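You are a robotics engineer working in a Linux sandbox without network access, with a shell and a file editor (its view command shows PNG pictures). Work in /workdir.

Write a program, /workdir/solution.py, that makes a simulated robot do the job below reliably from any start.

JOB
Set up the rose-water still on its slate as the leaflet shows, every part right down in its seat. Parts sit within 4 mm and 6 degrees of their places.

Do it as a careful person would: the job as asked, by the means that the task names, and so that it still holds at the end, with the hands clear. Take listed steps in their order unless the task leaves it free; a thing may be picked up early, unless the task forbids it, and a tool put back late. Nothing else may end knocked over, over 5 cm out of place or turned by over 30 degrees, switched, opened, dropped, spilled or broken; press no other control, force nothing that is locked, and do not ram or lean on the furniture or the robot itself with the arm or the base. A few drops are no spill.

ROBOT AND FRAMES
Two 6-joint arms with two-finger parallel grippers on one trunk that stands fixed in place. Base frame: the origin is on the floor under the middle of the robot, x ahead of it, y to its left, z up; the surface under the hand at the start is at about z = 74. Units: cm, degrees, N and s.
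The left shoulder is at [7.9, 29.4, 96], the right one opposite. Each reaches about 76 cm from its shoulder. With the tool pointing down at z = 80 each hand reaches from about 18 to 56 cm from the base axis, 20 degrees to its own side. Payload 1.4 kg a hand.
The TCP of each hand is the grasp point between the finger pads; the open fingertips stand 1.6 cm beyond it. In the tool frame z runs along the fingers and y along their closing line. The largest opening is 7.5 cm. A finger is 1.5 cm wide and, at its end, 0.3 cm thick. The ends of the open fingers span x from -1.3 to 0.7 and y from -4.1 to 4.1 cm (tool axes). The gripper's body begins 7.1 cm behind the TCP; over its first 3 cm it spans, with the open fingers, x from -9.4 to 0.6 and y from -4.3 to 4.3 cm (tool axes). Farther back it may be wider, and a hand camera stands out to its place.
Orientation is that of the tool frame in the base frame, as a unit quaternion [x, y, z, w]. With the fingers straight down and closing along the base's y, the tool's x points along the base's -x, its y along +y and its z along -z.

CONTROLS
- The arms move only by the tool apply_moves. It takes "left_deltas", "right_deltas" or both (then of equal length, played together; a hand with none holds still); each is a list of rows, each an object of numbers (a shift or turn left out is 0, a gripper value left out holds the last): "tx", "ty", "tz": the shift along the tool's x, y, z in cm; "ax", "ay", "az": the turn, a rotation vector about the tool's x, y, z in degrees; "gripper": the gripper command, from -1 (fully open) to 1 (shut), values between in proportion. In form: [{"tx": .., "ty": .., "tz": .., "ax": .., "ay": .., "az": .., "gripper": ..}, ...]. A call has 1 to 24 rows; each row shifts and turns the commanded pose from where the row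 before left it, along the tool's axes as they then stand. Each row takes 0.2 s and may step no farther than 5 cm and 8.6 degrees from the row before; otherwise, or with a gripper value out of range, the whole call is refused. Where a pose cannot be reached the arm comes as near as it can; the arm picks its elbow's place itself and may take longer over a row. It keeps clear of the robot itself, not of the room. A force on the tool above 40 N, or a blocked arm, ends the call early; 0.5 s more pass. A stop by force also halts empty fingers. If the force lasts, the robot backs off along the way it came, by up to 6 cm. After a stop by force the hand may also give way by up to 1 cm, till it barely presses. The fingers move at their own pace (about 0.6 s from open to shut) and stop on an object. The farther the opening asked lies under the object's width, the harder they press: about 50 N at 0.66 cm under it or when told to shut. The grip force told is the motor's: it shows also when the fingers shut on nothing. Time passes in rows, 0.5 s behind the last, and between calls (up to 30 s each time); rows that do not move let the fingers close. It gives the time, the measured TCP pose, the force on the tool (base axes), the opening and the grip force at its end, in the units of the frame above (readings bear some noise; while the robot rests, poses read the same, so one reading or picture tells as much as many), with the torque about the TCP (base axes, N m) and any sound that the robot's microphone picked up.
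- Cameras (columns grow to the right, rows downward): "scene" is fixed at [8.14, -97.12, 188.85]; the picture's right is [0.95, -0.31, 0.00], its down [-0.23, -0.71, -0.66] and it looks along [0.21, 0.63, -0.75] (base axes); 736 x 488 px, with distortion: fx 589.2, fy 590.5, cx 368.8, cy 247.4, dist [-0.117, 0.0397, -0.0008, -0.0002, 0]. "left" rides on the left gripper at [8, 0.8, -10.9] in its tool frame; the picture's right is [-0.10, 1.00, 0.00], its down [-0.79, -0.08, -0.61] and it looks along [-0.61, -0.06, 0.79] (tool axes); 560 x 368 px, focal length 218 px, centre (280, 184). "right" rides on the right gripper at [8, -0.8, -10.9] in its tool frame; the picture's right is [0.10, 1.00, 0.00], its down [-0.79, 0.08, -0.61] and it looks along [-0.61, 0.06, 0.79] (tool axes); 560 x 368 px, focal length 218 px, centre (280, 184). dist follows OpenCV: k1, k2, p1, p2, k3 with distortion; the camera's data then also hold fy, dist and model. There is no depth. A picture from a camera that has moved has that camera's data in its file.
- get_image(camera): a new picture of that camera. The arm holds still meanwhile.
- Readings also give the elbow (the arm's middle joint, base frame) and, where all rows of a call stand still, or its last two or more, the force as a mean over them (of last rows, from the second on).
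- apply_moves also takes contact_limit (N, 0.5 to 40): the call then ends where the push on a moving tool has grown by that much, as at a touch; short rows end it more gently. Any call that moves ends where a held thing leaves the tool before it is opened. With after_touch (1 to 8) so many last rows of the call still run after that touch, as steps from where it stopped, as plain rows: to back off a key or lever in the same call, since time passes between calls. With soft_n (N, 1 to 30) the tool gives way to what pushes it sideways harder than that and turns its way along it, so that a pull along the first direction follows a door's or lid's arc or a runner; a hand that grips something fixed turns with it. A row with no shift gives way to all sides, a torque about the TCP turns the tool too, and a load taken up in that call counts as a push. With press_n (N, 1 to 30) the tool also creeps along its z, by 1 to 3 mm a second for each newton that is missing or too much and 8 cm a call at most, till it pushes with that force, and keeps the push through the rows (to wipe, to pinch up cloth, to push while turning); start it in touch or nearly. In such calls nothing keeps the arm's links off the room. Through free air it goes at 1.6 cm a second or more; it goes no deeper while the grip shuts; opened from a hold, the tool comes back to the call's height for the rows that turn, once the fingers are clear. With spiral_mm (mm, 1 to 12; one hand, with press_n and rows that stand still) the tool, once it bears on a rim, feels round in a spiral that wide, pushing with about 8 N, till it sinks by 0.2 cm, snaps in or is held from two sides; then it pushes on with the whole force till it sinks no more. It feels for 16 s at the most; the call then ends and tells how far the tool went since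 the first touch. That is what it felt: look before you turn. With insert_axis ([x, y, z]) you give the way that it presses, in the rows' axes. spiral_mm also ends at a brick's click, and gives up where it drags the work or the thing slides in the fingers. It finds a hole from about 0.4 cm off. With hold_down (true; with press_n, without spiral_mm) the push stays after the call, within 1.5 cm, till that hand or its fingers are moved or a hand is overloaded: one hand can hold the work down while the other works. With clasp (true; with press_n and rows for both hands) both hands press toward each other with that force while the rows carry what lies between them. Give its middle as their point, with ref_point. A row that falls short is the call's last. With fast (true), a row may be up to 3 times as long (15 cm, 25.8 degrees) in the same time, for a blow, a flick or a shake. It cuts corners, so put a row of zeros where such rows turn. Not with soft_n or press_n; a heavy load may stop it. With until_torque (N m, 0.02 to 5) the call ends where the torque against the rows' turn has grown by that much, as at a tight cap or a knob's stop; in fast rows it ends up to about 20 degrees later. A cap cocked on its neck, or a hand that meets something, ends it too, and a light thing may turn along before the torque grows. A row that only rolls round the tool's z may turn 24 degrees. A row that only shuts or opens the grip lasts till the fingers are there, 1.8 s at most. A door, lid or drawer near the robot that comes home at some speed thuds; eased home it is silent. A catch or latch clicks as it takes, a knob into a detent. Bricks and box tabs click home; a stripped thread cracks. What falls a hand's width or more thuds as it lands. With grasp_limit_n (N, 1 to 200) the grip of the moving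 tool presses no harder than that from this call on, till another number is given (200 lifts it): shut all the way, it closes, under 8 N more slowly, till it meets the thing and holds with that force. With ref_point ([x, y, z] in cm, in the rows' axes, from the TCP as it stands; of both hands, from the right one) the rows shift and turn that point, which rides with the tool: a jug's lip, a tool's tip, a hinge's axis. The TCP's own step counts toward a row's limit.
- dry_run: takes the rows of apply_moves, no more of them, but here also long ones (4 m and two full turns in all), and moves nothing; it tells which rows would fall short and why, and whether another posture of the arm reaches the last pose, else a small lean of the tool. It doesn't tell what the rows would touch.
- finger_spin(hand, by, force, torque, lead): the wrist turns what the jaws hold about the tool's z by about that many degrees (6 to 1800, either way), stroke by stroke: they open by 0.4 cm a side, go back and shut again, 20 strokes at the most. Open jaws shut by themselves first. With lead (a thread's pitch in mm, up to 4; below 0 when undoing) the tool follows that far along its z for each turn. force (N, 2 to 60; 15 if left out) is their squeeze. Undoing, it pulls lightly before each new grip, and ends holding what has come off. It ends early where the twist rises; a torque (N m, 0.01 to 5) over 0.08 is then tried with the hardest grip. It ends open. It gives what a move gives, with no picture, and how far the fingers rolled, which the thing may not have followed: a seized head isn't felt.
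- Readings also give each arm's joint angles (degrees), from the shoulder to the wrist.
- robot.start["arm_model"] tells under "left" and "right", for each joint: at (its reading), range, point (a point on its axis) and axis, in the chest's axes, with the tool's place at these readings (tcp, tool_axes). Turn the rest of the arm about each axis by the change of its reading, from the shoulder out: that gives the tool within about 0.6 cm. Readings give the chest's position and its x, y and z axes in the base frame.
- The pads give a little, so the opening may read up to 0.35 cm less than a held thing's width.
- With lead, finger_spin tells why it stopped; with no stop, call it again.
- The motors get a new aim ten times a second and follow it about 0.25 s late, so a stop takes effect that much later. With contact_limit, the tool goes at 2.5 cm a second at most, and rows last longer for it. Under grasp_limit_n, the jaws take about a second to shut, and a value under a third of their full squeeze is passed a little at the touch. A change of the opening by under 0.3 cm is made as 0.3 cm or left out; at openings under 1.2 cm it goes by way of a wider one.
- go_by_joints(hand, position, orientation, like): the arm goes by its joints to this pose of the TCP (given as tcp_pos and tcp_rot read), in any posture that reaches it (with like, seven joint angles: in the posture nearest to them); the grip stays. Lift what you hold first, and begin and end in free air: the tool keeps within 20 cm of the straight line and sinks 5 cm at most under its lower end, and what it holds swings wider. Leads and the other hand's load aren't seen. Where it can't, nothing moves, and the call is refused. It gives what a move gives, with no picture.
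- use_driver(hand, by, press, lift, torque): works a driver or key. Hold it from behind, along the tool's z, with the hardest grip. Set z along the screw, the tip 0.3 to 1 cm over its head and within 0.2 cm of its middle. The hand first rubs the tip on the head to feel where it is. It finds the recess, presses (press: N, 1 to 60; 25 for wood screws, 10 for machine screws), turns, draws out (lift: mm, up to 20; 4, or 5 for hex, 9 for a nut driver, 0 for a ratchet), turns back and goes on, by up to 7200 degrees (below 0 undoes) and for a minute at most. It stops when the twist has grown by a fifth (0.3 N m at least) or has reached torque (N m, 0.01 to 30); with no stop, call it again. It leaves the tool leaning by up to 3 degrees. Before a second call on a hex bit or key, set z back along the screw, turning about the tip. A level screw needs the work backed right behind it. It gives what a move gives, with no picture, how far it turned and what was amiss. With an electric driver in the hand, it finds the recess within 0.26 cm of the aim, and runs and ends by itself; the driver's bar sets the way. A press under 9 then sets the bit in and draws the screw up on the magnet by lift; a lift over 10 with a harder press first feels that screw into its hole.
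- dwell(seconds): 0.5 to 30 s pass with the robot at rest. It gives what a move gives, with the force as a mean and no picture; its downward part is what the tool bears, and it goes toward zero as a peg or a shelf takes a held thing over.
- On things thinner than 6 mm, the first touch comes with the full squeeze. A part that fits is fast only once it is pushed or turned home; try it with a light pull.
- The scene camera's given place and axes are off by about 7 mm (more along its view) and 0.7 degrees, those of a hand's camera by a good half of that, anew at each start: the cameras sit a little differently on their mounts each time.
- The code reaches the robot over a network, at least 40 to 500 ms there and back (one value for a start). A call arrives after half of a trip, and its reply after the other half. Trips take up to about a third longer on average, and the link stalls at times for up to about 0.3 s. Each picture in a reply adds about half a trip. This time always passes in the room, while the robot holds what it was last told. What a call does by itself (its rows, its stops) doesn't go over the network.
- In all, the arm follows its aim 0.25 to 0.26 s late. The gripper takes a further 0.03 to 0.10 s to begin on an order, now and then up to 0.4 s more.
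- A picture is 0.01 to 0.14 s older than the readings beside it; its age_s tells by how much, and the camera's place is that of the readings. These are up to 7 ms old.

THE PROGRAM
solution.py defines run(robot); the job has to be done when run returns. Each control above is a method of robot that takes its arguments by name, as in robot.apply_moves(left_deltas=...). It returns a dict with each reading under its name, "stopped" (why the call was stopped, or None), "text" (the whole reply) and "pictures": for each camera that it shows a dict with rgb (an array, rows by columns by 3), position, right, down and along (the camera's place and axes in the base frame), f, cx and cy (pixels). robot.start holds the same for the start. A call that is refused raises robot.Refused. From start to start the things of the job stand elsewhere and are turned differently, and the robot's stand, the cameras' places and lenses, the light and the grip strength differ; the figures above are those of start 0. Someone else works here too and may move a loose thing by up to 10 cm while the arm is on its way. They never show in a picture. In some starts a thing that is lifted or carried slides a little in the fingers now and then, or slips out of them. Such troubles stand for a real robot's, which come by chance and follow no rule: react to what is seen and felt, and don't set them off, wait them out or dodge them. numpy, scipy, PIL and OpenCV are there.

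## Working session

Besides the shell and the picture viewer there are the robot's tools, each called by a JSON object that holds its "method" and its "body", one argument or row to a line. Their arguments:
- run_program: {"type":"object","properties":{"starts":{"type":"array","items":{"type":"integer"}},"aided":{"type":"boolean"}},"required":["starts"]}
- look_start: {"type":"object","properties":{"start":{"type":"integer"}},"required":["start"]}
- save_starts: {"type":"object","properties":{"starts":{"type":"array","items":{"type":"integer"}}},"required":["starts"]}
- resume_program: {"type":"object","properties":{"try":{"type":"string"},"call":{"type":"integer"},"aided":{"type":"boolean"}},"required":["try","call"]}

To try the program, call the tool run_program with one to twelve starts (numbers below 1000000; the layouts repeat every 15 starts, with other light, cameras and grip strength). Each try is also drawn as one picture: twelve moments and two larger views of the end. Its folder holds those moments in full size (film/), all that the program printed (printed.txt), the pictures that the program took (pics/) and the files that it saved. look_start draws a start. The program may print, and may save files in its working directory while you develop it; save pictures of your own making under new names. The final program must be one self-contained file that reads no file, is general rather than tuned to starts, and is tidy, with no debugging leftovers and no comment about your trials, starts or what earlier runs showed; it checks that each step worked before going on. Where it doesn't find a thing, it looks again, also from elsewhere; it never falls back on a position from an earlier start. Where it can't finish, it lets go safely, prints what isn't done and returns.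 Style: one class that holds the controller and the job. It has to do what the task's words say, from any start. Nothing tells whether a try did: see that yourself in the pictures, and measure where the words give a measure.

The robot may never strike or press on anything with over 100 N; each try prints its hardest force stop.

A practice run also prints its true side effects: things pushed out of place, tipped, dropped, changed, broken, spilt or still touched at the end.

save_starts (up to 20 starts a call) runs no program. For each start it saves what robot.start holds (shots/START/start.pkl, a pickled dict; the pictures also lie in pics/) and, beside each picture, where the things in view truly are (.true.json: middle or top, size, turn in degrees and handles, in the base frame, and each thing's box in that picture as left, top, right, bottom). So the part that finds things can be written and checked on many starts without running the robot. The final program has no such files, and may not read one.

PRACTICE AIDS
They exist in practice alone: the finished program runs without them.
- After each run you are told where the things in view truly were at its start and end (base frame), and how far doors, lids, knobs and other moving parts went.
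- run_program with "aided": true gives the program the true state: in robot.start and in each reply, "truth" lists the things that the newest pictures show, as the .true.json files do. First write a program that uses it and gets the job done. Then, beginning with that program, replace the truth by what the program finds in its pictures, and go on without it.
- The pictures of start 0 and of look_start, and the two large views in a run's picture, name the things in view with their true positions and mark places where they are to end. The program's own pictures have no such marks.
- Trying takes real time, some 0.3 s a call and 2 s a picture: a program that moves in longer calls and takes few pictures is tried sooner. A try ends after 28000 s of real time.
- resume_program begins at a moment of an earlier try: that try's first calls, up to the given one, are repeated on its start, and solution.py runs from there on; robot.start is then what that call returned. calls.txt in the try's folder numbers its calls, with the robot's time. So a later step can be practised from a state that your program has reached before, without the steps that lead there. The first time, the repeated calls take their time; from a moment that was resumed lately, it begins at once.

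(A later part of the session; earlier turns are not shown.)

```bash
cd /workdir && cat src/h_find.py src/j_move.py
```

```text
    # ------------------------------------------------------------------------------------------------ finding

    def prepare(self, view):
        """Gives a view its colours against the table's, and weights for the pixels that nothing known explains."""
        view.items = self.stage(view)
        if not hasattr(view, 'tint'):
            points = carry(inv(view.T), grid(np.arange(32, 85, 1.5), np.arange(-62, 63, 1.5), [TABLE]))
            points = points[~self.hidden(view, view.items, points)]
            if len(points) > 150:
                view.arm.table.append(np.median(sample(view.rgb, project(view, points)), axis=0))
            view.tint = tint(view.rgb, np.median(view.arm.table, axis=0))
        masks = np.zeros((2, *view.rgb.shape[:2]), np.float32)
        for item in view.items.values():
            for shell in item.body.shells:
                points = carry(item.T, shell)
                pixels = project(view, points[points[:, 2] > 1]).round().clip(-9999, 9999).astype(np.int32)
                if len(pixels) > 2:
                    cv2.fillConvexPoly(masks[int(item.key == SLATE)], cv2.convexHull(pixels), 1)
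        covered, slate = (cv2.dilate(mask, np.ones((3, 3))) for mask in masks)
        view.open = (1 - covered) * (1 - slate * paint_share(view, 'slate'))

    def sights(self, thing, T, views, most=5):
        """The best views of a thing at the pose T, each with the thing's pose from the camera and its edges."""
        sights = []
        centre = carry(T, [thing.body.centre])[0]
        for view in sorted(views, key=lambda view: norm(view.T[:3, 3] - centre)):
            item = Record(key=thing.name, body=thing.body, T=inv(view.T) @ T)
            if len(sights) < most and self.show_edges(view, {**view.items, thing.name: item}, thing.name):
                sights.append((view, item.T, item.edges))
        return sights

    def rate(self, thing, T, views):
        """The share of a thing's edges at the pose T that the views bear out."""
        found, length = 0, 15
        for view, seen, edges in self.sights(thing, T, views):
            near = trace(view, seen, edges)
            found, length = found + edge_errors(view, seen, near, 0.7)[0].sum(), length + near.share.sum()
        return found / length

    def refine(self, thing, T, views, shift):
        """The pose near T at which a thing's edges fit the views best."""
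        swing = 1 if abs(T[2, 2]) > 0.99 and thing.name not in UNROUND else min(45 / thing.body.radius, 9)
        flat = adjoint(pose(R=T[:3, :3].T))
        covariance = flat @ sigmas([shift, shift, 0.15], [0.7, 0.7, swing]) @ flat.T
        for scale in (1, 0.1):
            sights = self.sights(thing, T, views)
            if sights:
                T = T @ twist(match_edges(sights, covariance * scale, self.rng, 700))
        return T

    def guesses(self, thing, views, allowed, fallen):
        """Likely poses of a thing by its colours, each with its merit."""
        rests = resting_poses(thing.name, thing.body) if thing.name in STEPS else [np.eye(4)]
        if not fallen:
            rests = [T for T in rests if T[2, 2] > 0.99 or thing.name in TIPPY and T[2, 2] > -0.99]
        guesses = [(0.4, self.things[rest].T @ seat) for name, rest, seat in STANDS
                   if name == thing.name and self.things[rest].T is not None]
        if guesses and not fallen or not rests:
            return guesses
        step = np.clip(60 / thing.body.radius, 4, 30)
        stances = [spin(a) @ T for T in rests
                   for a in np.arange(0, UNROUND.get(thing.name, [1])[0] if abs(T[2, 2]) > 0.99 else 360, step)]
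        tall = 1 if thing.name == LEAFLET else max(carry(T, thing.body.cloud)[:, 2].max() for T in rests)
        volume = paint_volume(views, set(thing.body.paint), int(tall / CELL) + 3)
        fits = np.array([paint_fit(volume, thing.body, T) for T in stances]) * allowed
        least = max(0.08, 0.5 * fits.max())
        while len(guesses) < (6 if len(rests) > 1 else 3) and fits.max() > least:
            k, i, j = np.unravel_index(fits.argmax(), fits.shape)
            guesses.append((fits.max(), pose([*(FIELD_CORNER + CELL * np.array([i, j])), TABLE]) @ stances[k]))
            alike = [angle(T[:3, 2], stances[k][:3, 2]) < 50 for T in stances]
            fits[alike, max(i - 6, 0):i + 7, max(j - 6, 0):j + 7] = 0
        return guesses

    def search(self, things, views, near=None, fallen=False):
        """Looks for things in views, or only near a place; those found get their poses, the best borne out first."""
        for thing in things:
            thing.T = None
        for view in views:
            self.prepare(view)
        allowed = (self.inland > 1.2) & (CELLS[:, 0] < 87) & (self.free_space(CELLS + Z, self.world()) > 0)
        if near is not None:
            allowed &= norm(CELLS[:, :2] - near[:2], axis=1) < 15
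        offers = []
        for thing in things:
            for merit, T in self.guesses(thing, views, allowed.reshape(FIELD_SIZE), fallen):
                T = self.refine(thing, T, views, 0.8 + 0.04 * thing.body.radius)
                if thing.name in UNROUND:
                    spins = T @ spin(np.array(UNROUND[thing.name][1]))
                    T = self.refine(thing, max(spins, key=lambda T: self.rate(thing, T, views)), views, 0.25)
                rating = self.rate(thing, T, views) - 0.04 * (1 - T[2, 2])
                offers.append(Record(thing=thing, T=T, merit=merit, rating=rating))
        self.offers = offers
        for offer in sorted(offers, key=lambda offer: -offer.rating - 0.5 * offer.merit):
            thing = offer.thing
            rivals = self.world(*[rest for name, rest, _ in STANDS if name == thing.name])
            crowded = self.free_space(carry(offer.T, thing.body.skin[::5, :3]) + 0.7 * Z, rivals) < 0
            if thing.T is None and offer.rating > 0.33 and crowded.mean() < 0.1:
                self.put(thing, offer.T, self.standing(offer.T, 0.3))

    @staticmethod
    def standing(T, shift):
        """The covariance of a thing that rests at about the pose T."""
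        flat = adjoint(pose(R=T[:3, :3].T))
        upright = T[2, 2] > 0.99
        return flat @ sigmas([shift, shift, 0.03 if upright else 0.1], [0.15, 0.15, 3] if upright else 3) @ flat.T

    def anchor(self, views):
        """Finds the slate while the cameras' true poses are still unknown; tells whether that worked."""
        slate, tries = self.things[SLATE], []
        for view in views:
            self.prepare(view)
            tries += [(merit, view, T) for merit, T in self.guesses(slate, [view], True, False)[:1]]
        x, P, results = self.x.copy(), self.P.copy(), []
        for _, view, T in sorted(tries, key=lambda t: -t[0])[:3]:
            for flip in (0, 180):
                self.x, self.P = x.copy(), P.copy()
                self.put(slate, T @ spin(flip), sigmas([7, 7, 0.02], [0.05, 0.05, 5]))
                item = self.stage(view)[SLATE]
                self.learn(skew(unit(inv(item.T)[:3, 3])) @ item.A[:3], np.zeros(3), np.eye(3))
                shares = [self.absorb(v).support.get(SLATE) for v in [view] + [t[1] for t in tries if t[1].arm is view.arm][:2]]
                borne = sum((s.share - 0.3) * s.length for s in shares if s) / sum([s.length for s in shares if s], 100)
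                results.append(Record(borne=borne, x=self.x, P=self.P, T=slate.T))
        self.results = results
        best = max(results, key=lambda result: result.borne, default=None)
        good = best is not None and best.borne > 0.15
        self.x, self.P, slate.T = (best.x, best.P, best.T) if good else (x, P, None)
        return good

    def reconcile(self, views):
        """Works out the arms' errors and the things' poses anew from the views, starting from what is known."""
        self.P = block_diag(*[0.25 * part for part in ARM_ERRORS] * 2, np.zeros((len(self.x) - 60,) * 2))
        for thing in self.things.values():
            if thing.T is not None:
                self.put(thing, thing.T, self.standing(thing.T, 0.5))
        for view in sorted(views, key=lambda view: -sum(s.length for key, s in view.support.items() if key in self.things)):
            self.absorb(view)

    def take_stock(self, views):
        """Finds what isn't known yet in the views, the large things first."""
        if self.things[SLATE].T is None:
            if not self.anchor(views):
                return
            slate = self.things[SLATE].T[:3, 3]
            for view in sorted(views, key=lambda view: angle(view.T[:3, 2], slate - view.T[:3, 3])):
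                self.prepare(self.absorb(view))
            self.inland = table_top(views)
        for names in ROUNDS + [list(self.things)]:
            wanted = [self.things[name] for name in names if self.things[name].T is None]
            if wanted:
                self.search(wanted, views)
                if names is ROUNDS[1] or names is ROUNDS[-1]:
                    self.reconcile(views)

    def inspect(self, target, count=3):
        """Views of a place from several sides."""
        views = []
        for arm in sorted(self.arms, key=lambda arm: (arm.held is not None, norm(arm.root - target))):
            if len(views) == count or arm.held:
                break
            self.park(self.other(arm))
            self.open_to(arm, 0.4)
            for q in self.viewpoints(arm, target, [58, 45, 70], [33, 40, 48], self.other_balls(arm))[:60]:
                eye = (self.posture(arm, q)[0] @ arm.mount)[:3, 3]
                if len(views) < count and all(angle(eye - target, view.T[:3, 3] - target) > 20 for view in views):
                    path = self.route(arm, q)
                    if path is not None:
                        self.follow(arm, path)
                        views.append(self.look(arm))
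        return views

    def missing(self):
        return [thing for thing in self.things.values() if thing.T is None]

    def sweep(self, swerve):
        """Views of the whole table from both hands."""
        views = []
        for arm in self.arms:
            self.park(self.other(arm))
            self.open_to(arm, 0.4)
            for heading, *spot in SURVEY:
                self.travel(arm, self.around_root(arm, heading + swerve, *spot))
                views.append(self.shoot(arm) if self.inland is None else self.look(arm))
        return views

    def survey(self):
        """Looks over the whole table, and again from elsewhere for what that doesn't show."""
        views = []
        for swerve in (0, 9):
            if self.inland is None:
                views += self.sweep(swerve)
                self.take_stock(views)
        if self.inland is None:
            raise Setback('the slate is nowhere to be seen')
        self.comb(views)

    def comb(self, views):
        """Looks closely at likely places, then all over the table, till no part is missing."""
        tried = []
        while any(thing.name in STEPS for thing in self.missing()) and len(tried) < 8:
            places = [offer.T[:3, 3] for offer in sorted(self.offers, key=lambda offer: -offer.merit)[:2]]
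            places += list(grid([72, 45], [-30, 30, 0, -55, 55], [TABLE]))
            tried.append(next(p for p in places if all(norm(p - before) > 12 for before in tried)))
            closer = self.inspect(tried[-1] + 2 * Z)
            self.search(self.missing(), closer, tried[-1], fallen=True)
            views += closer
            if self.missing():
                self.search(self.missing(), views, fallen=True)

    def lose(self, thing):
        self.lost[thing.name], thing.T = np.r_[carry(thing.T, [thing.body.centre])[0, :2], TABLE], None

    def find_lost(self):
        """Looks for the things that aren't where they were, once they have had time to come to rest."""
        for name, thing in self.things.items():
            if thing.T is not None and thing.misses > 1 and name not in self.seated + [SLATE]:
                self.lose(thing)
        if self.lost:
            self.robot.dwell(seconds=10)
        for name in [name for names in ROUNDS for name in names if name in self.lost]:
            self.search([self.things[name]], self.inspect(self.lost[name] + 2 * Z, 4), self.lost[name], fallen=True)
            if self.things[name].T is not None:
                del self.lost[name]
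        if set(self.lost) & set(STEPS):
            views = self.sweep(0)
            self.search(self.missing(), views, fallen=True)
            self.comb(views)
        self.lost = {}

    # ------------------------------------------------------------------------------------------------- moving

    def send(self, arm, rows, **options):
        """Plays rows; after a stop the arm's aim is set anew to where it rests."""
        try:
            reply = self.read(self.robot.apply_moves(**{arm.name + '_deltas': rows}, **options))
            stopped = reply['stopped'] or 'out of reach' in reply['text'] and 'it fell short'
        except self.robot.Refused as refusal:
            stopped = refusal
        if stopped:
            self.read(self.robot.dwell(seconds=1))
            arm.aim = arm.q - arm.lag[:, 0] - self.droop(arm, arm.q)
            arm.lag_doubt[:, 0, 0] += 1
            T = forward(arm, arm.aim)[0]
            with suppress(self.robot.Refused):
                self.read(self.robot.go_by_joints(
                    hand=arm.name, position=T[:3, 3].tolist(), like=np.insert(arm.aim, 2, 0).tolist(),
                    orientation=Rotation.from_matrix(T[:3, :3]).as_quat().tolist()))
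            raise Setback(f'the {arm.name} arm was stopped: {stopped}')

    def drive(self, arm, aims):
        """Leads the arm's aim through postures, one for each row."""
        chain = [arm.aim]
        for aim in np.clip(aims, LOWEST - 2.5, HIGHEST + 2.5):
            size = untwist(inv(forward(arm, chain[-1])[0]) @ forward(arm, aim)[0])
            count = int(max(norm(size[:3]) / 4.2, np.degrees(norm(size[3:])) / 7.2)) + 1
            chain += list(np.linspace(chain[-1], aim, count + 1)[1:])
        T = forward(arm, np.array(chain))[0]
        steps = [untwist(move) for move in inv(T[:-1]) @ T[1:]]
        rows = [dict(zip(('tx', 'ty', 'tz', 'ax', 'ay', 'az'), np.r_[s[:3], np.degrees(s[3:])].tolist())) for s in steps]
        for first in range(0, len(rows), 24):
            self.send(arm, rows[first:first + 24])
        arm.aim = chain[-1]

    @staticmethod
    def droop(arm, q):
        """How far the weight of what the hand holds bends each joint."""
        if not arm.held:
            return 0
        T, points, axes = forward(arm, q)
        levers = carry(T @ arm.held.T, [arm.held.body.centre]) - points
        return (axes * np.cross(levers, -0.01 * WEIGHTS.get(arm.held.name, 0.3) * Z)).sum(1) / STIFFNESS

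    def follow(self, arm, path, free=True):
        """Takes the arm through postures, each joint aimed ahead by its sag and drag, which free moves teach."""
        aims, slid, start = [], np.zeros(6), arm.q
        lag = np.clip(start - arm.aim - self.droop(arm, start), arm.lag @ [1, -1.5], arm.lag @ [1, 1.5])
        for move, q in zip(np.diff(np.vstack([start, path]), axis=0), path):
            slid = np.where(slid * move < 0, move, slid + move)
            lag = lag + (arm.lag[:, 0] - np.sign(move) * arm.lag[:, 1] - lag) * np.minimum(abs(move) / 0.1, 1)
            aims.append(q - lag - self.droop(arm, q))
        self.drive(arm, aims)
        arm.lag_doubt[:, 0, 0] += 0.002 + (0.012 * abs(path[-1] - start).max()) ** 2
        arm.lag_doubt[:, 1, 1] += 0.0003
        for j in np.flatnonzero(free & (abs(slid) > 0.5)):
            slope, doubt = np.array([1, -np.sign(slid[j])]), arm.lag_doubt[j]
            gain = doubt @ slope / (slope @ doubt @ slope + 0.02)
            miss = arm.q[j] - path[-1][j] + lag[j] - slope @ arm.lag[j]
            arm.lag[j] = np.clip(arm.lag[j] + gain * miss, [-5, 0.05], [5, 1.6])
            doubt -= np.outer(gain, slope @ doubt)

    def glide(self, arm, T, speed=0.7, free=True, start=None):
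        """Takes the hand straight to the pose T, by so many cm a row; a pressing hand starts where it was sent."""
        start = self.hand(arm) if start is None else start
        move = untwist(inv(start) @ T)
        count = int(max(norm(move[:3]), 14 * norm(move[3:])) / speed) + 2
        shares = 1 - (1 - np.arange(1, count + 1) / count) ** 1.3
        path = self.joints_for(arm, np.array([start @ twist(move * share) for share in shares]))
        if not (abs(path - (LOWEST + HIGHEST) / 2) < (HIGHEST - LOWEST) / 2 + 3).all():
            raise Setback(f'the {arm.name} hand can\'t reach there')
        self.follow(arm, path, free)

    def travel(self, arm, goal):
        path = self.route(arm, goal)
        if path is None:
            raise Setback(f'no clear way for the {arm.name} arm')
        self.follow(arm, path)

    def open_to(self, arm, width):
        if abs(arm.width - width) > 0.3:
            self.send(arm, [{'gripper': float(1 - width / 3.75)}])

    def around_root(self, arm, heading, far, height, pitch, aim=None):
        """The posture with the hand so far out toward a heading, which counts outward from straight ahead."""
        p = arm.root + turn(Z, arm.side * heading) @ [far, 0, height - arm.root[2]]
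        return self.joints_for(arm, pose(p, tool_turn(arm.side * (heading if aim is None else aim), pitch)))

    def park(self, arm):
        goal = self.around_root(arm, 25, 26, 101, 15)
        if abs(arm.q - goal).max() > 5:
            self.travel(arm, goal)
```

```bash
cd /workdir && cat src/i_plan.py
```

```text
    # ----------------------------------------------------------------------------------------------- planning

    def balls(self, arm, q, width, held=None):
        """The balls of an arm in the base frame, for one posture or many; those of a held thing come last."""
        T, joints, _ = self.posture(arm, q)
        sets = [hand_balls(arm.side, width)]
        if held is not None:
            points = held.body.cloud[spread(held.body.cloud, 1.1)]
            sets.append(np.c_[carry(held.T, points), np.tile([0.15, 0.6], (len(points), 1))])
        sets = [np.concatenate([carry(T, b[:, :3]), np.broadcast_to(b[:, 3:], q.shape[:-1] + (len(b), 2))], -1)
                for b in sets]
        return np.concatenate([sets[0], link_balls(joints)] + sets[1:], -2)

    def world(self, *without):
        """The poses of the things that stand free, but for those named."""
        return {name: t.T for name, t in self.things.items() if t.T is not None and not t.holder and name not in without}

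    def free_space(self, points, world, others=None, table=TABLE):
        """How far points are from the table, the robot's beam, the things of a world and some other balls."""
        flat = points.reshape(-1, 3)
        d = np.minimum(np.where(flat[:, 0] > 25, flat[:, 2] - table, box_distance(flat, [25, -99, 0], [200, 99, table])),
                       box_distance(flat, [-30, -45, 0], [15, 45, 91]))
        low, high = flat.min(0), flat.max(0)
        for name, T in world.items():
            body = self.things[name].body
            if box_distance(carry(T, [body.centre])[0], low, high) < body.radius + 9:
                local = carry(inv(T), flat)
                bound = box_distance(local, body.low, body.high)
                near = bound < np.minimum(d, 8)
                bound[near] = body.distance(local[near])
                d = np.minimum(d, bound)
        if others is not None:
            near = box_distance(flat, others[:, :3].min(0), others[:, :3].max(0)) < 20
            d[near] = np.minimum(d[near], ball_distance(flat[near], others))
        return d.reshape(points.shape[:-1])

    def gaps(self, arm, q, width, world, held=None, others=None):
        """For postures q the gap round each ball of the arm, and the balls; lost things get a wide berth."""
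        balls = self.balls(arm, q, width, held)
        gaps = self.free_space(balls[..., :3], world, None if others is None else others + ARMS_APART) - balls[..., 3]
        for link in (ARM_BALLS - 3, ARM_BALLS - 2, ARM_BALLS - 1):
            own = norm(balls[..., :3] - balls[..., link, None, :3], axis=-1) - balls[..., 3] - 4
            own[..., HAND_BALLS:ARM_BALLS] = np.inf
            gaps = np.minimum(gaps, own)
        for place in self.lost.values():
            gaps = np.minimum(gaps, np.maximum(balls[..., 2] - TABLE - 11, norm(balls[..., :2] - place[:2], axis=-1) - 15))
        return gaps, balls

    def other_balls(self, arm):
        other = self.other(arm)
        balls = self.balls(other, other.q, other.width, other.held)
        return balls[np.r_[0:FINGER_BALLS:5, FINGER_BALLS:ARM_BALLS, ARM_BALLS:len(balls):4]]

    def tightness(self, arm, T, width, world):
        """The cost of putting the hand at the poses T with these openings; inf where it can't go."""
        q = self.joints_for(arm, T)
        cost = np.where(np.isfinite(strain(q)), 0.0, np.inf)
        for w in np.unique(width):
            some = np.isfinite(cost) & (width == w)
            if some.any():
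                gaps, balls = self.gaps(arm, q[some], w, world)
                worst = (gaps / balls[..., 4]).min(-1)
                cost[some] = np.where(worst > 0.2, 5 * np.maximum(1 - worst, 0) ** 2 + np.maximum(1 - worst / 3, 0), np.inf)
        return cost

    def reach_costs(self, arm, grips, T, rise, wanted=True):
        """The cost of each grip on a part at T for the arm's joints alone, there and so much higher."""
        hands = T @ grips.T
        cost = np.full(hands.shape[:2], np.inf)
        lowest = carry(hands, [[8.6, 0.85 * arm.side, -11.7], [0, 4, -8.5], [0, -4, -8.5]])[..., 2].min(-1)
        some = wanted & (hands[..., 2, 2] < 0.3) & (lowest > TABLE + 1.6)
        some &= (hands[..., :2, 2] * (hands[..., :2, 3] - arm.root[:2])).sum(-1) > -15
        cost[some] = sum(strain(self.joints_for(arm, pose(h * Z) @ hands[some])) for h in (0, rise)) / 2
        return cost + ((angle(hands[..., :3, 2], -Z) - 38) / 45) ** 2 + grips.cost / 2

    def grip_costs(self, arm, grips, T, rise, world, wanted=True):
        """The full cost of each grip on a part at T, and the way by which the open hand comes and goes."""
        name, cost = grips.name, self.reach_costs(arm, grips, T, rise, wanted)
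        ways = np.zeros(cost.shape + (3,))
        width = np.broadcast_to(opening(grips.gap), cost.shape)
        hands, without, within = T @ grips.T, {k: v for k, v in world.items() if k != name}, {**world, name: T}
        for lift, things in ((0, within), (rise / 2, without), (rise, without)):
            some = np.isfinite(cost)
            cost[some] += self.tightness(arm, pose(lift * Z) @ hands[some], width[some], things) * (0.3 if lift else 1)
        some = np.isfinite(cost)
        options = np.array([unit(up * Z - back * hands[some][:, :3, 2]) for up, back in ((0, 1), (1, 1.001), (1, 0))])
        tight = np.array([np.max([self.tightness(arm, pose(far * way) @ hands[some], width[some], within) * share
                                  for far, share in ((1, 1), (2.5, 1), (APPROACH, 2))], axis=0) for way in options])
        cost[some] += tight.min(0) / 2
        ways[some] = options[tight.argmin(0), np.arange(some.sum())]
        return cost, ways

    def fold(self, name, cost):
        """The least of the costs of grips that are alike by the part's symmetry."""
        return cost.reshape(STEPS[name].turns or SPINS, -1, cost.shape[1]).min(0)

    def transfer(self, name, source, target, world):
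        """The best way to carry a part in one grip between two places, each a pose and the rise needed there."""
        best, grips, copies = None, self.things[name].grips, STEPS[name].turns or SPINS
        for arm in self.arms:
            usable = np.isfinite(sum(self.fold(name, self.reach_costs(arm, grips, *end)) for end in (source, target)))
            ends = []
            for end in (source, target):
                ends.append(self.grip_costs(arm, grips, *end, world, np.tile(usable, (copies, 1))))
                usable = usable & np.isfinite(self.fold(name, ends[-1][0]))
            total = sum(self.fold(name, cost) for cost, _ in ends)
            if total.min() < (best.cost if best else np.inf):
                first, kind = np.unravel_index(total.argmin(), total.shape)
                cost, ways = ends[0]
                take = min(range(first, SPINS, len(total)), key=lambda i: cost[i, kind])
                best = Record(arm=arm, cost=total.min(), grip=grips.T[take, kind], gap=grips.gap[kind],
                              way=ways[take, kind], rise=source[1], target=target, staged=False)
        return best

    def delivery(self, thing, T, rise):
        """How a thing, as it sits in the hand, is best turned at the pose T, and the open hand's way out; or None."""
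        spins = ALL_ROUND[::SPINS // (STEPS[thing.name].turns or SPINS)]
        grips = Record(name=thing.name, T=spins @ inv(thing.T), gap=np.array([thing.gap]), cost=0)
        cost, ways = self.grip_costs(thing.holder, grips, T, rise, self.world())
        return Record(spin=spins[cost.argmin(), 0], exit=ways[cost.argmin(), 0]) if np.isfinite(cost.min()) else None

    def seat_pose(self, name):
        """Where a part is to end: on its base as that stands, or will stand, and in line with the slate."""
        def under(base):
            return self.things[base].T if base == SLATE or base in self.seated else self.seat_pose(base)

        R = self.things[SLATE].T[:3, :3]
        if name == PIPE:
            a, b = carry(under(HELMET), [6.8 * Z])[0], carry(under(COIL), [11.8 * Z])[0]
            x = unit(b - a + 5 * R[:, 2])
            y = unit(np.cross(R[:, 2], x))
            return pose((a + b) / 2 - 3.7 * R[:, 2], np.c_[x, y, np.cross(x, y)])
        base, seat, mouth = under(STEPS[name].base), STEPS[name].seat, STEPS[name].mouths[-1]
        return pose(carry(base, [seat[:3, 3] + mouth * Z])[0] - mouth * R[:, 2], R)

    def world_before(self, name):
        """The poses of the free things as they will be when it is a part's turn."""
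        earlier = list(STEPS)[:list(STEPS).index(name)]
        return {**self.world(), **{part: self.seat_pose(part) for part in earlier if part not in self.seated}}

    def spots(self, name, *worlds):
        """Roomy places on the table for a part, each with a cost, and the poses in which it rests about them."""
        body = self.things[name].body
        cells = CELLS[(self.inland > body.radius + 4) & (CELLS[:, 0] < 64) & (CELLS[:, :2] % 2 == 0).all(1)]
        room = np.min([self.free_space(cells + h * Z, {k: T for k, T in world.items() if k != name}, table=0)
                       for h in (1, 6, 11) for world in worlds], axis=0) - body.radius
        order = np.argsort(-np.minimum(room, 7))[:(room > 1.5).sum()]
        order = order[spread(cells[order], 7)]
        rests = sorted((T for T in resting_poses(name, body) if T[2, 2] > -0.99), key=lambda T: -T[2, 2])
        rests = [pose(-carry(T, [body.centre])[0] * [1, 1, 0]) @ T for T in (rests[::-1] if name in TIPPY else rests)]
        stances = [[spin(a) @ T for a in (np.arange(0, 360, 30) if T[2, 2] < 0.99 or STEPS[name].turns else [0])]
                   for T in rests]
        return [(max(6 - room[i], 0) / 2, pose(cells[i])) for i in order], stances

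    def staging(self, name, now, later):
        """The best first move of a part, in the world now, to a spot from which it can be seated later."""
        thing, copies = self.things[name], STEPS[name].turns or SPINS
        source, target = (thing.T, self.rise(thing)), (self.seat_pose(name), STEPS[name].clear)
        ends = [[self.fold(name, self.grip_costs(arm, thing.grips, *end, world)[0]) for arm in self.arms]
                for end, world in ((source, now), (target, later))]
        usable = [np.tile(np.isfinite(a) | np.isfinite(b), (copies, 1)) for a, b in zip(*ends)]
        places, stances = self.spots(name, now, later)
        best = None
        for alike in stances:
            options = []
            for cost, T in ((cost, place @ stance) for cost, place in places for stance in alike):
                here = [self.fold(name, self.reach_costs(arm, thing.grips, T, LIFT, some))
                        for arm, some in zip(self.arms, usable)]
                options.append((cost + sum(min((a + b).min() for a, b in zip(end, here)) for end in ends), T))
            for tried, (rough, T) in enumerate(sorted(options, key=lambda option: option[0])[:40]):
                if rough >= (best.total if best else np.inf) or best and tried > 7:
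                    break
                onward = self.transfer(name, (T, LIFT), target, later)
                plan = onward and self.transfer(name, source, (T, LIFT), now)
                if plan and plan.cost + onward.cost < (best.total if best else np.inf):
                    best, plan.total, plan.staged = plan, plan.cost + onward.cost, True
            if best:
                break
        return best

    def rise(self, thing):
        """How far a part has to be lifted straight up from where it is."""
        off = (thing.T - self.seat_pose(thing.name))[:3, 3]
        return max(LIFT, STEPS[thing.name].clear - off[2]) if norm(off[:2]) < 3 else LIFT

    def route(self, arm, goal):
        """Postures, one for each row, that take the arm to the goal clear of everything; None if there are none."""
        world, others = self.world(), self.other_balls(arm)
        nodes = [arm.q, goal]
        for T in self.posture(arm, np.array(nodes))[0]:
            inward = unit((arm.root - T[:3, 3]) * [1, 1, 0])
            shifts = grid([0, 4, 9, 16, 26], [0, 7, 15, 25])[1:] @ [Z, inward]
            nodes += list(self.joints_for(arm, pose(np.vstack([shifts, -7 * T[:3, 2], -14 * T[:3, 2]])) @ T))
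            nodes += list(self.joints_for(arm, np.array([
                pose(arm.root + turn(Z, a) @ [r, 0, z], tool_turn(a, angle(T[:3, 2], -Z)))
                for a in (-35, 0, 35) for r, z in ((27, 2), (36, 16))])))
        nodes = np.array([q for i, q in enumerate(nodes) if i < 2 or np.isfinite(strain(q))])
        gaps, balls = self.gaps(arm, nodes, arm.width, world, arm.held, others)
        room = gaps.min(1)
        keep = (room > 1) | (np.arange(len(nodes)) < 2)
        nodes, marks = nodes[keep], balls[keep][:, [0, HAND_BALLS - 3, HAND_BALLS], :3]
        lengths = norm(marks[:, None] - marks, axis=-1).max(-1) + 0.1 * abs(nodes[:, None] - nodes).max(-1)
        costs, tried = lengths * 1.4 + 3, {}
        for attempt in range(150):
            if attempt == 45:
                costs = np.array([[c if (i, j) in tried else 4 * c for j, c in enumerate(row)] for i, row in enumerate(costs)])
            before = dijkstra(np.where(np.isfinite(costs), costs, 0), indices=0, return_predecessors=True)[1]
            chain = [1]
            while chain[0] > 0:
                chain.insert(0, before[chain[0]])
            if chain[0] < 0:
                return None
            legs = list(zip(chain, chain[1:]))
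            if all(leg in tried for leg in legs):
                return self.pace(arm, *map(np.concatenate, zip(*[tried[leg] for leg in legs])))
            for i, j in set(legs) - set(tried):
                t = np.linspace(0, 1, int(lengths[i, j] / 1.2) + 3)
                path = nodes[i] + t[:, None] * (nodes[j] - nodes[i])
                gaps, balls = self.gaps(arm, path, arm.width, world, arm.held, others)
                gap, least = gaps.min(1), np.ones(len(t))
                for end, away in ((0, t), (1, 1 - t)):
                    if end in (i, j):
                        least = np.minimum(least, room[end] - 0.15 + 0.06 * away * lengths[i, j])
                low = (balls[..., 2] - balls[..., 3]).min(1) < TABLE + 14
                toll = 1 + 12 * np.maximum(1 - gap / 4, 0) ** 2 + 0.6 * low
                costs[i, j] = lengths[i, j] * toll.mean() + 3 if (gap >= least).all() else np.inf
                tried[i, j] = path, gap
        return None

    def pace(self, arm, path, gap):
        """Spaces postures along a path for rows: slow where room is short and toward both ends."""
        T = forward(arm, path)[0]
        shift = norm(np.diff(T[:, :3, 3], axis=0), axis=1)
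        swing = np.degrees(Rotation.from_matrix((inv(T[:-1]) @ T[1:])[:, :3, :3]).magnitude())
        run = np.cumsum(np.maximum(shift, swing * 0.55))
        speed = np.clip(np.minimum(0.8 * gap[1:], 0.9 + 0.35 * np.minimum(run, run[-1] - run)), 0.8, 3.2)
        rows = np.r_[0, np.cumsum(np.diff(run, prepend=0) / speed + 1e-6)]
        at = np.linspace(0, rows[-1], int(rows[-1]) + 2)[1:]
        return np.array([np.interp(at, rows, q) for q in path.T]).T

    def viewpoints(self, arm, target, elevations, distances, others, across=None):
        """Postures from which the camera has a free look at a point, best first; best across the given direction."""
        world = self.world()
        heading, elevation, far, aside = grid(np.arange(-120, 121, 12), elevations, distances, [-25, 0, 25]).T
        R = tool_turn(heading + aside, 90 - elevation - 15)
        rays = tool_turn(heading, 90 - elevation)[..., 2]
        eyes = target - far[:, None] * rays
        q = self.joints_for(arm, pose(eyes - R @ arm.mount[:3, 3], R))
        cost = strain(q) + far / 12 + abs(aside) / 100 + abs(elevation - elevations[0]) / 40
        if across is not None:
            cost += 3 * (unit(rays[:, :2]) @ unit(across[:2])) ** 2
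        some = np.argsort(cost)[:min(np.isfinite(cost).sum(), 260)]
        q, cost = q[some], cost[some]
        if not len(q):
            return q
        room = self.gaps(arm, q, 0.5, world, others=others)[0].min(1)
        line = target + np.linspace(0.14, 1, 14)[:, None] * (eyes[some, None] - target)
        beside = {name: T for name, T in world.items() if norm(T[:2, 3] - target[:2]) > 2}
        sight = self.free_space(line, beside, others).min(1)
        cost += np.where(room > 2.5, np.maximum(5 - room, 0) / 2, np.inf) + 1.2 * np.maximum(2 - sight, 0)
        return q[np.argsort(cost)[:np.isfinite(cost).sum()]]
```

```bash
cd /workdir && cat src/k_job.py src/z_run.py build.py devjob.py devrun.py
```

```text
    # ------------------------------------------------------------------------------------------------ handling

    def slacken(self, thing, scale):
        """Allows for a thing having slid in the fingers or on what it stands on."""
        about = adjoint(inv(thing.T))
        self.loosen(thing, about @ sigmas([0.25, 0.08, 0.25], [1.5, 4, 1.5]) @ about.T * scale ** 2 if thing.holder
                    else self.standing(thing.T, 0.2) * scale ** 2)

    def confirm(self, thing, *arms):
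        """Looks at a thing, which has to be about where it is thought to be."""
        for share in (0.45, 0.36):
            seen = [s for s in (self.look(arm, thing).support.get(thing.name) for arm in arms) if s]
            if sum((s.share - share) * s.length for s in seen) >= 0:
                return
            self.slacken(thing, 3)
        thing.misses = 2
        raise Setback(f'the {thing.name} isn\'t where it was')

    def pick(self, thing, plan):
        arm = plan.arm
        self.park(self.other(arm))
        self.open_to(arm, opening(plan.gap))
        self.travel(arm, self.joints_for(arm, pose(APPROACH * plan.way) @ thing.T @ plan.grip))
        self.slacken(thing, 1)
        try:
            for far in (2, 0):
                self.confirm(thing, arm)
                self.glide(arm, pose(far * plan.way) @ thing.T @ plan.grip, 0.6)
            self.confirm(thing, arm)
            for _ in range(3):
                if norm((self.hand(arm) - thing.T @ plan.grip)[:3, 3]) > 0.22:
                    self.glide(arm, thing.T @ plan.grip)
            self.send(arm, [{'gripper': 1.0}], grasp_limit_n=SQUEEZE.get(thing.name, 45))
            if not -0.6 < arm.width - plan.gap < 0.4:
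                raise Setback(f'the fingers missed the {thing.name}')
        except Setback:
            self.withdraw(arm, plan.gap, plan.way)
            raise
        self.hand_over(thing, arm)
        thing.gap = plan.gap
        self.glide(arm, pose(plan.rise * Z) @ self.hand(arm), 0.8)
        self.check_hold(thing)

    def withdraw(self, arm, gap, way):
        """Takes the strain off the joints, opens the fingers and draws the hand back."""
        self.drive(arm, [arm.q - np.clip(arm.q - arm.aim, arm.lag @ [1, -0.5], arm.lag @ [1, 0.5])])
        hand = self.hand(arm)
        self.open_to(arm, opening(gap))
        self.glide(arm, pose(APPROACH * way) @ hand, 0.7)

    def release(self, thing, way):
        arm = thing.holder
        self.hand_over(thing, None)
        self.withdraw(arm, thing.gap, way)

    def check_hold(self, thing):
        """Measures anew how a thing sits in the fingers."""
        if thing.holder.width < thing.gap - 0.8:
            raise Setback(f'the {thing.name} has slipped out')
        self.slacken(thing, 1)
        self.confirm(thing, thing.holder)

    def watch(self, helper, target, hands):
        """Puts the free hand's camera where it sees a place from across the view of the hand that works there."""
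        arm = self.other(helper)
        others = np.vstack([self.other_balls(helper), *self.balls(arm, self.joints_for(arm, hands), 7, arm.held)[:, ::2]])
        across = target - (hands[0] @ arm.mount)[:3, 3]
        self.open_to(helper, 0.4)
        for q in self.viewpoints(helper, target, [32, 22, 45, 58], [21, 26, 32, 40, 50], others, across)[:6]:
            path = self.route(helper, q)
            if path is not None:
                return self.follow(helper, path)

    def offset(self, thing):
        return (self.place(thing) - self.seat_pose(thing.name))[:3, 3]

    def insert(self, thing):
        """Takes a held part over its seat, feels it into each mouth, lets it down and lets go."""
        arm, step = thing.holder, STEPS[thing.name]
        helper, way = self.other(arm), self.delivery(thing, self.seat_pose(thing.name), step.clear)
        if not way:
            raise Setback(f'the {thing.name} can\'t be seated as it is held')

        def hand(height, aside=0):
            return pose(height * Z + aside) @ self.seat_pose(thing.name) @ way.spin @ inv(thing.T)

        def behold():
            self.slacken(thing, 0.25)
            for name in [step.base] + [COIL] * (thing.name == PIPE):
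                self.loosen(self.things[name], sigmas([0.03, 0.03, 0.003], 0.1) * (name != SLATE))
            self.confirm(thing, arm, helper)
            return self.offset(thing)

        self.travel(arm, self.joints_for(arm, hand(step.clear)))
        self.check_hold(thing)
        self.watch(helper, self.seat_pose(thing.name)[:3, 3] + step.mouths[0] * Z, np.array([hand(0), hand(step.clear)]))
        self.confirm(thing, helper)
        for mouth in step.mouths:
            for peck in PECKS:
                self.glide(arm, hand(mouth + 1.7, peck), 0.5)
                self.glide(arm, hand(mouth + 0.8, peck), 0.3)
                behold()
                pressed = hand(mouth - 0.8, peck)
                self.glide(arm, hand(mouth + 0.3, peck), 0.2)
                self.glide(arm, pressed, 0.2, free=False, start=hand(mouth + 0.2, peck))
                off = behold()
                if off[2] > mouth - 0.28:
                    across = peck - off * [1, 1, 0]
                    self.glide(arm, pose(across + 0.3 * unit(across) - 0.2 * Z) @ pressed, 0.08, False, pressed)
                    off = behold()
                if off[2] < mouth - 0.28:
                    break
            else:
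                self.glide(arm, hand(step.clear), 0.5)
                raise Setback(f'the {thing.name} won\'t go into its seat')
        if self.offset(thing)[2] > 0.15:
            self.glide(arm, hand(-0.4), 0.25, free=False)
        self.release(thing, way.exit)
        self.put(thing, self.seat_pose(thing.name) @ way.spin, sigmas([0.15, 0.15, 0.3], 2.5))
        self.confirm(thing, arm, helper)

    def set_down(self, thing, T):
        """Lays a held part on the table at the pose T."""
        arm, way = thing.holder, self.delivery(thing, T, LIFT)
        if not way:
            raise Setback(f'the {thing.name} can\'t be laid down as it is held')
        self.park(self.other(arm))
        self.travel(arm, self.joints_for(arm, pose(LIFT * Z) @ T @ way.spin @ inv(thing.T)))
        self.check_hold(thing)
        for height, speed in ((1, 0.6), (-0.25, 0.25)):
            self.glide(arm, pose(height * Z) @ T @ way.spin @ inv(thing.T), speed, free=height > 0)
        self.release(thing, way.exit)
        self.put(thing, pose((T - thing.T)[2, 3] * Z) @ thing.T, self.standing(T, 0.4))
        self.confirm(thing, arm)

    def put_aside(self, thing):
        """Lays a held part down wherever its grip allows."""
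        places, stances = self.spots(thing.name, self.world())
        here = self.place(thing)[:3, 3]
        for alike in stances:
            for _, place in sorted(places, key=lambda spot: spot[0] + norm(spot[1][:3, 3] - here) / 20)[:15]:
                for stance in alike:
                    if self.delivery(thing, place @ stance, LIFT):
                        return self.set_down(thing, place @ stance)
        raise Setback(f'there is nowhere to lay the {thing.name} down')

    def recover(self, thing):
        """After a setback, finds out whether the hand still holds the part."""
        arm = thing.holder
        if arm:
            try:
                self.check_hold(thing)
            except Setback:
                self.hand_over(thing, None)
                self.lose(thing)

    # ------------------------------------------------------------------------------------------------ the steps

    def sits(self, thing):
        """Whether a part is right down in its seat all round, and turned as it should be."""
        step, off = STEPS[thing.name], inv(self.seat_pose(thing.name)) @ thing.T
        risen = (carry(off, thing.body.cloud) - thing.body.cloud)[:, 2].max()
        askew = abs(np.angle((off[0, 0] + 1j * off[1, 0]) ** step.turns, deg=True)) / max(step.turns, 1)
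        return -0.6 < risen < 0.42 and norm(carry(off, [step.mouths[0] * Z])[0, :2]) < 0.6 and askew < 4.5

    def plan(self, thing, early):
        """A part's next move: to its seat if one grip will do, else to a spot for a new grip.

        Before its turn a part is moved only if the still, as it grows, would put it out of reach.
        """
        name, world = thing.name, self.world_before(thing.name)
        direct = self.transfer(name, (thing.T, self.rise(thing)), (self.seat_pose(name), STEPS[name].clear), world)
        if direct and direct.cost < 6:
            return None if early else direct
        staged = self.staging(name, world, world)
        best = staged if not direct or staged and staged.total + 2.5 < direct.cost else direct
        if early:
            return None if best and best.cost < 6 else self.staging(name, self.world(), world)
        return best

    def move(self, thing, early=False):
        """Seats a part, or only brings it within reach for later; tries again after setbacks."""
        snags = 0
        for _ in range(10):
            try:
                if not thing.holder:
                    self.find_lost()
                    if thing.T is None:
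                        break
                    if not early and self.sits(thing):
                        return self.seated.append(thing.name)
                    plan, snags = self.plan(thing, early), 0
                    if not plan:
                        break
                    self.pick(thing, plan)
                if snags > 1:
                    self.put_aside(thing)
                elif plan.staged:
                    self.set_down(thing, plan.target[0])
                else:
                    self.insert(thing)
                if early:
                    return
            except Setback as setback:
                print(f'Setback: {setback}.')
                snags += 1
                self.recover(thing)
        if not early or thing.holder:
            raise Setback(f'the {thing.name} could not be {"found" if thing.T is None else "seated"}')

    def stand_back(self):
        """Lays down what is still held and takes both hands away."""
        for arm in self.arms:
            try:
                if arm.held:
                    self.put_aside(arm.held)
                self.park(arm)
            except Setback as setback:
                print(f'Setback: {setback}.')

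    def work(self):
        try:
            self.survey()
            for early in (True, False):
                for name in STEPS:
                    self.move(self.things[name], early)
        except Exception as trouble:
            print(f'Giving up: {trouble}.')
        self.stand_back()
        undone = [name for name in STEPS if name not in self.seated]
        print('Not seated: ' + ', '.join(undone) + '.' if undone else 'The still is set up.')


def run(robot):
    StillBuilder(robot).work()
import glob,sys
code=''.join(open(f).read() for f in sorted(glob.glob('/workdir/src/*.py')))
open('/workdir/still.py','w').write(code)
if 'final' in sys.argv: open('/workdir/solution.py','w').write(code)
"dev: verbose job wrapper"
from devrun import *
class D(Dev):
    cur=None; verbose=1
    def say(s,*a):
        print(*a,file=s.log,flush=True)
    def __init__(s,robot):
        s.log=open('log.txt','w'); super().__init__(robot)
    def off(s):
        th=s.cur
        if th is None or th.T is None: return ''
        T=s.place(th); G=s.seat_pose(th.name); d=T[:3,3]-G[:3,3]
        return 'off %s tilt %.1f'%(d,angle(T[:3,2],Z)) if norm(d)<14 else ''
    def glide(s,arm,T,*a,**k):
        super().glide(arm,T,*a,**k); H=s.hand(arm)
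        s.say('  glide err',H[:3,3]-T[:3,3],'%.1f'%np.degrees(norm(untwist(inv(T)@H)[3:])),s.off())
    def search(s,th,views,near=None,fallen=False):
        super().search(th,views,near,fallen); s.say('SEARCH',near,fallen,[(short(o.thing.name),o.T[:3,3].round(1).tolist(),int(angle(o.T[:3,2],Z)),round(float(o.merit),2),round(float(o.rating),2),o.thing.T is o.T) for o in s.offers] if near is not None or fallen else '',[t.name for t in s.missing()])
    def recover(s,th):
        s.say('SETBACK',sys.exc_info()[1]); super().recover(th)
    def move(s,th,early=False):
        try: super().move(th,early)
        except Exception:
            import traceback; s.say('GIVEUP',traceback.format_exc()); raise
    def lose(s,th):
        s.say('LOSE',th.name,th.T[:3,3],s.truth.get(th.name,{}).get('centre')); super().lose(th)
    def survey(s):
        t=time.time(); super().survey(); save(s,'survey'); s.say('SURVEY %.0f'%(time.time()-t))
    def set_down(s,th,T):
        s.say('SET_DOWN',th.name,T[:3,3],T[:3,2]); super().set_down(th,T)
    def look(s,arm,*d):
        v=super().look(arm,*d); e=''
        for t in d:
            if t.name in s.truth and t.T is not None: e='true c%s foot %.1f tilt %s'%(s.truth[t.name]['centre'],s.truth[t.name]['foot_top_z'][0],s.truth[t.name]['tilt'])
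        bad=[short(k)+':%.2f/%d'%(x.share,x.length) for k,x in v.support.items() if k in s.things and x.share<.33 and x.length>20]
        s.say(' look',v.n,arm.name[0],*['%.2f/%d'%(v.support[t.name].share,v.support[t.name].length) for t in d if t.name in v.support],s.off(),e,*bad); return v
    def pick(s,th,p):
        s.cur=None; s.say('PICK',th.name,p.arm.name,'cost %.1f pitch %d staged %d t=%d'%(p.cost,angle((th.T@p.grip)[:3,2],-Z),p.staged,s.t)); super().pick(th,p); s.say(' width',p.arm.width,'gap',p.gap)
    def insert(s,th):
        s.cur=th; s.say('INSERT',th.name); super().insert(th); s.say('DONE',th.name,s.off())
def call_of(run,n):
    return [int(l.split()[0]) for l in open(f'/workdir/runs/{run}/calls.txt') if 'get_image' in l][n-1]
def resumed(robot,run,n,cls=D):
    "a builder as it stood right after look n of that run"
    J=offline(int(run.split('start')[1])%15,cls); J.log=open('log.txt','w'); os.makedirs('snap',exist_ok=True)
    v=J.load('/workdir/runs/'+run,n); J.absorb(v); J.robot=robot; J.nshot=n; return J
SEATS={BURNER:(7.5,1.8),BOTTLE:(-8.5,1.8),WICK:(7.5,4),CONE:(-8.5,6.6),STOVE:(7.5,1.8),TRIPOD:(-8.5,1.8),BOILER:(7.5,8.8),POT:(-8.5,13),SIEVE:(7.5,15.8),COIL:(-8.5,11.8),COLUMN:(7.5,16.8),HELMET:(7.5,21.8),PIPE:(-.5,22.4),DIAL:(7.5,31.0)}
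def report(J):
    tr=J.robot.get_image(camera='scene').get('truth')
    if tr is None: return
    for o in tr: J.truth[o['name']]=o
    S=J.truth[SLATE]; bad=[]; R=turn(Z,S['yaw']+90)
    for n,(y,z) in SEATS.items():
        o=J.truth.get(n)
        if not o: bad.append(short(n)+' unseen'); continue
        d=np.r_[o['centre'][:2],o['foot_top_z'][0]]-np.r_[S['centre'][:2],74]-R@[0,y,z]
        if norm(d[:2])>.33 or abs(d[2])>.21 or o['tilt']>3: bad.append('%s %s tilt %s'%(short(n),d.round(1),o['tilt']))
    print('CHECK',bad or 'all good','looks',J.nshot)
def main(robot):
    J=D(robot)
    try: J.work()
    finally: report(J)
"dev wrapper: logs looks and calls"
from dev import *
import os
class Dev(StillBuilder):
    def __init__(s,robot):
        s.nshot=0; s.t=0; s.calls=[]; s.truth={}; super().__init__(robot); os.makedirs('snap',exist_ok=True)
    def read(s,reply):
        s.t=reply.get('time_s',0); s.last=reply; return super().read(reply)
    def state(s):
        return dict(x=s.x.copy(),P=s.P.copy(),seated=list(s.seated),lost=dict(s.lost),inland=None if s.inland is None else s.inland.astype(np.float16),things={n:(t.T,t.holder and t.holder.name) for n,t in s.things.items()},extra={n:{k:v for k,v in vars(t).items() if k in('gap','misses')} for n,t in s.things.items()},
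          arms={a.name:{k:v for k,v in vars(a).items() if k!='held'} for a in s.arms})
    def restore(s,d):
        s.x=d['x'].copy(); s.P=d['P'].astype(float); s.seated=list(d['seated']); s.inland=d.get('inland'); s.lost=dict(d.get('lost',{})); A={a.name:a for a in s.arms}
        for a in s.arms: vars(a).update(d['arms'][a.name]); a.held=None; a.table=list(a.table)
        for n,(T,h) in d['things'].items():
            t=s.things[n]; t.T=T; t.holder=A.get(h)
            if h: A[h].held=t
            vars(t).update(d.get('extra',{}).get(n,{}))
    def shoot(s,arm):
        g=s.robot.get_image; box=[]
        class Spy:
            def get_image(_,**k): box.append(g(**k)); return box[0]
        r=s.robot; s.robot=Spy()
        try: v=super().shoot(arm)
        finally: s.robot=r
        for o in box[0].get('truth',[]): s.truth[o['name']]=o
        s.nshot+=1; v.n=s.nshot
        d={k:x for k,x in vars(v).items() if k not in('arm','tones','maps','rgb')}; d['arm']=arm.name
        pickle.dump(dict(view=d,state=s.state(),truth=box[0].get('truth'),t=s.t,jpg=cv2.imencode('.png',v.rgb)[1]),open('snap/%03d.pkl'%v.n,'wb'))
        return v
    def load(s,run,n,restore=True):
        d=pickle.load(open('%s/snap/%03d.pkl'%(run,n),'rb'))
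        if restore: s.restore(d['state'])
        v=Record(**d['view']); v.arm=s.arms[v.arm=='right']; v.rgb=cv2.imdecode(d['jpg'],1); v.tones=tones(v.rgb); v.maps={}; v.truth=d['truth']; return v
class Null:
    def __init__(s,start=0): s.start=pickle.load(open(f'/workdir/shots/{start}/start.pkl','rb'))
def offline(start=0,cls=Dev):
    J=cls.__new__(cls); J.nshot=0; J.t=0; J.calls=[]; J.truth={}; StillBuilder.__init__(J,Null(start)); return J
def save(J,tag): pickle.dump(J.state(),open('snap/%s.pkl'%tag,'wb'))
```

View /workdir/start0/pics/000_scene.png

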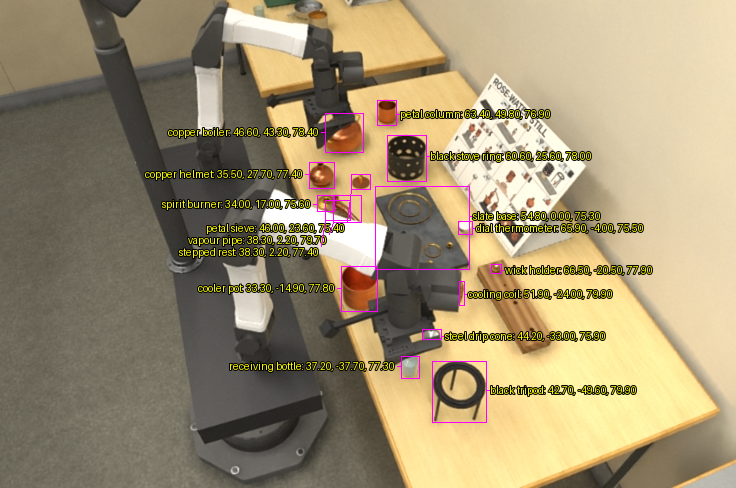

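```bash
cd /workdir && cat sm.py t27.py t28.py t29.py dev.py ed.py; nproc; free -g; df -h . | tail -1; ls runs | tail -30
```

```text
"summary of run logs"
import sys,glob,re
for r in sorted(sum([glob.glob('/workdir/runs/%s*'%a) for a in sys.argv[1:]],[])):
    out=[]; n=0
    for l in open(r+'/log.txt'):
        w=l.split() or ['']
        if w[0]=='look': n+=1; last=w[1]
        if w[0]=='SURVEY': out.append('survey %s/%d'%(w[1],n)); n=0
        if w[0]=='PICK': m=re.search(r'(\w+) (left|right) cost (\S+) pitch (\d+) staged (\d)',l); out.append('%s:%s%s/%s%s'%(m[1][:4],m[2][0],m[3],m[4],'S'*int(m[5]))); n=0
        if w[0]=='DONE': out[-1]+='=%d'%n
        if w[0]=='LOSE': out.append('LOSE-'+w[2][:4])
        if w[0]=='GIVEUP': out.append('GIVEUP')
        if w[0]=='SETBACK': out.append('[%s@%s]'%(l[8:70].strip(),last))
    print(r.split('/')[-1],' '.join(out))
"overlay crops: run:snap:thing:span ... (overlay only, or with + also plain)"
from devrun import *
J=offline(0); ims=[]; N={short(n):n for n in J.things}
for a in sys.argv[1:]:
    run,n,name,span=a.rstrip('+').split(':'); v=J.load('runs/'+run.replace('_','_start'),int(n)); th=J.things[N[name]]; J.absorb(v,[th.name])
    c=carry(J.place(th),[th.body.centre])[0]
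    ims+=[vw.label(overlay(J,v,400,only=o,crop=(c,float(span))),a) for o in ([[]] if a[-1]=='+' else [])+[None]]
vw.sheet(ims,4)
"crops round a point in all views of a range: run a b x y z span"
from devrun import *
J=offline(0); run='runs/'+sys.argv[1].replace('_','_start'); a,b=map(int,sys.argv[2:4]); c=np.array(list(map(float,sys.argv[4:7]))); ims=[]
for n in range(a,b+1):
    v=J.load(run,n,restore=False); J.restore(pickle.load(open(run+'/snap/%03d.pkl'%(b+1),'rb'))['state']); J.stage(v)
    if in_frame(v,carry(inv(v.T),[c]))[0]: ims.append(vw.label(overlay(J,v,260,only=[],crop=(c,float(sys.argv[7]))),'%d %s d%d'%(n,v.arm.name[0],norm(v.T[:3,3]-c))))
vw.sheet(ims[:18],6)
"replay single looks: run:snap:thing"
from devrun import *
J=offline(0); N={short(n):n for n in J.things}
for a in sys.argv[1:]:
    run,n,name=a.split(':'); out=[]
    for k in range(3):
        v=J.load('runs/'+run.replace('_','_start'),int(n)); th=J.things[N[name]]; T0=J.place(th); t=time.time(); J.absorb(v,[th.name]); T=J.place(th)
        s=v.support[th.name]; out.append('%.2f/%d d%s tilt %.1f'%(s.share,s.length,(T-T0)[:3,3],angle(T[:3,2],Z)))
    print(a,*out,'%.1fs'%(time.time()-t),[o['tilt'] for o in v.truth if o['name']==th.name],sep=' | ')
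"dev helpers: replay, truth, overlays"
from still import *
import pickle,json,vw,time,sys,glob
np.set_printoptions(precision=2,suppress=True,linewidth=200)
def truth_pose(o,body=None):
    return pose([*o['centre'][:2],o['foot_top_z'][0]],turn(Z,o['yaw']))
def truths(s):
    T={}
    for c in ('scene','left','right'):
        for o in json.load(open(f'/workdir/shots/{s%15}/pics/000_{c}.true.json'))['things']: T[o['name']]=o
    return T
def overlay(J,view,scale=2,only=None,crop=None,gamma=.8):
    im=((view.rgb[...,::-1]/255.)**gamma*255).astype(np.uint8); o=np.zeros(2)
    shown=J.show_edges(view,J.stage(view))
    if crop is not None:
        c,span=crop; c=carry(inv(view.T),[c])[0]; u=project(view,c); h=span*view.f/c[2]/2; scale=scale/(2*h); o=u-h
        im=cv2.warpAffine(im,np.array([[scale,0,-o[0]*scale],[0,scale,-o[1]*scale]]),(int(round(2*h*scale)),)*2,flags=cv2.INTER_CUBIC)
    else:
        im=cv2.warpAffine(im,np.array([[scale,0,0],[0,scale,0]],float),(int(560*scale),int(368*scale)),flags=cv2.INTER_CUBIC)
    for it in shown:
        if only is not None and it.key not in only: continue
        for u in (project(view,carry(it.T,it.edges[:,:3]))-o)*scale:
            if abs(u).max()<4000: cv2.circle(im,(int(u[0]*16),int(u[1]*16)),13,(255,255,0),-1,cv2.LINE_AA,4)
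    return np.ascontiguousarray(im[::-1,::-1])
def short(k): return k.split()[-1][:4] if isinstance(k,str) and 'rest' not in k else k[:4] if isinstance(k,str) else k[0][0]+'+-'[k[1]<0]
def sup(view): return ' '.join('%s %.2f/%d'%(short(k),s.share,s.length) for k,s in view.support.items())
def sub(f,a,b):
    f='/workdir/src/'+f if '/' not in f else f
    s=open(f).read(); assert s.count(a)==1,(f,a,s.count(a)); open(f,'w').write(s.replace(a,b))
def between(f,a,b,new):
    "replace from the start of a up to (not including) b"
    f='/workdir/src/'+f if '/' not in f else f
    s=open(f).read(); i=s.index(a); j=s.index(b,i+1) if b else len(s); open(f,'w').write(s[:i]+new+s[j:])
2
               total        used        free      shared  buff/cache   available
Mem:               3           0           3           0           0           3
Swap:              0           0           0
/dev/vda        252G  4.3G   77G   6% /
006_start0
007_start0
008_start2
008_start5
009_start11
009_start13
009_start19
009_start27
009_start3
009_start8
010_start0
011_start0
011_start21
012_start21
013_start0
014_start0
015_start0
016_start0
017_start0
017_start1
017_start2
017_start3
018_start2
019_start2
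020_start18
020_start19
020_start20
020_start21
020_start22
020_start23
```

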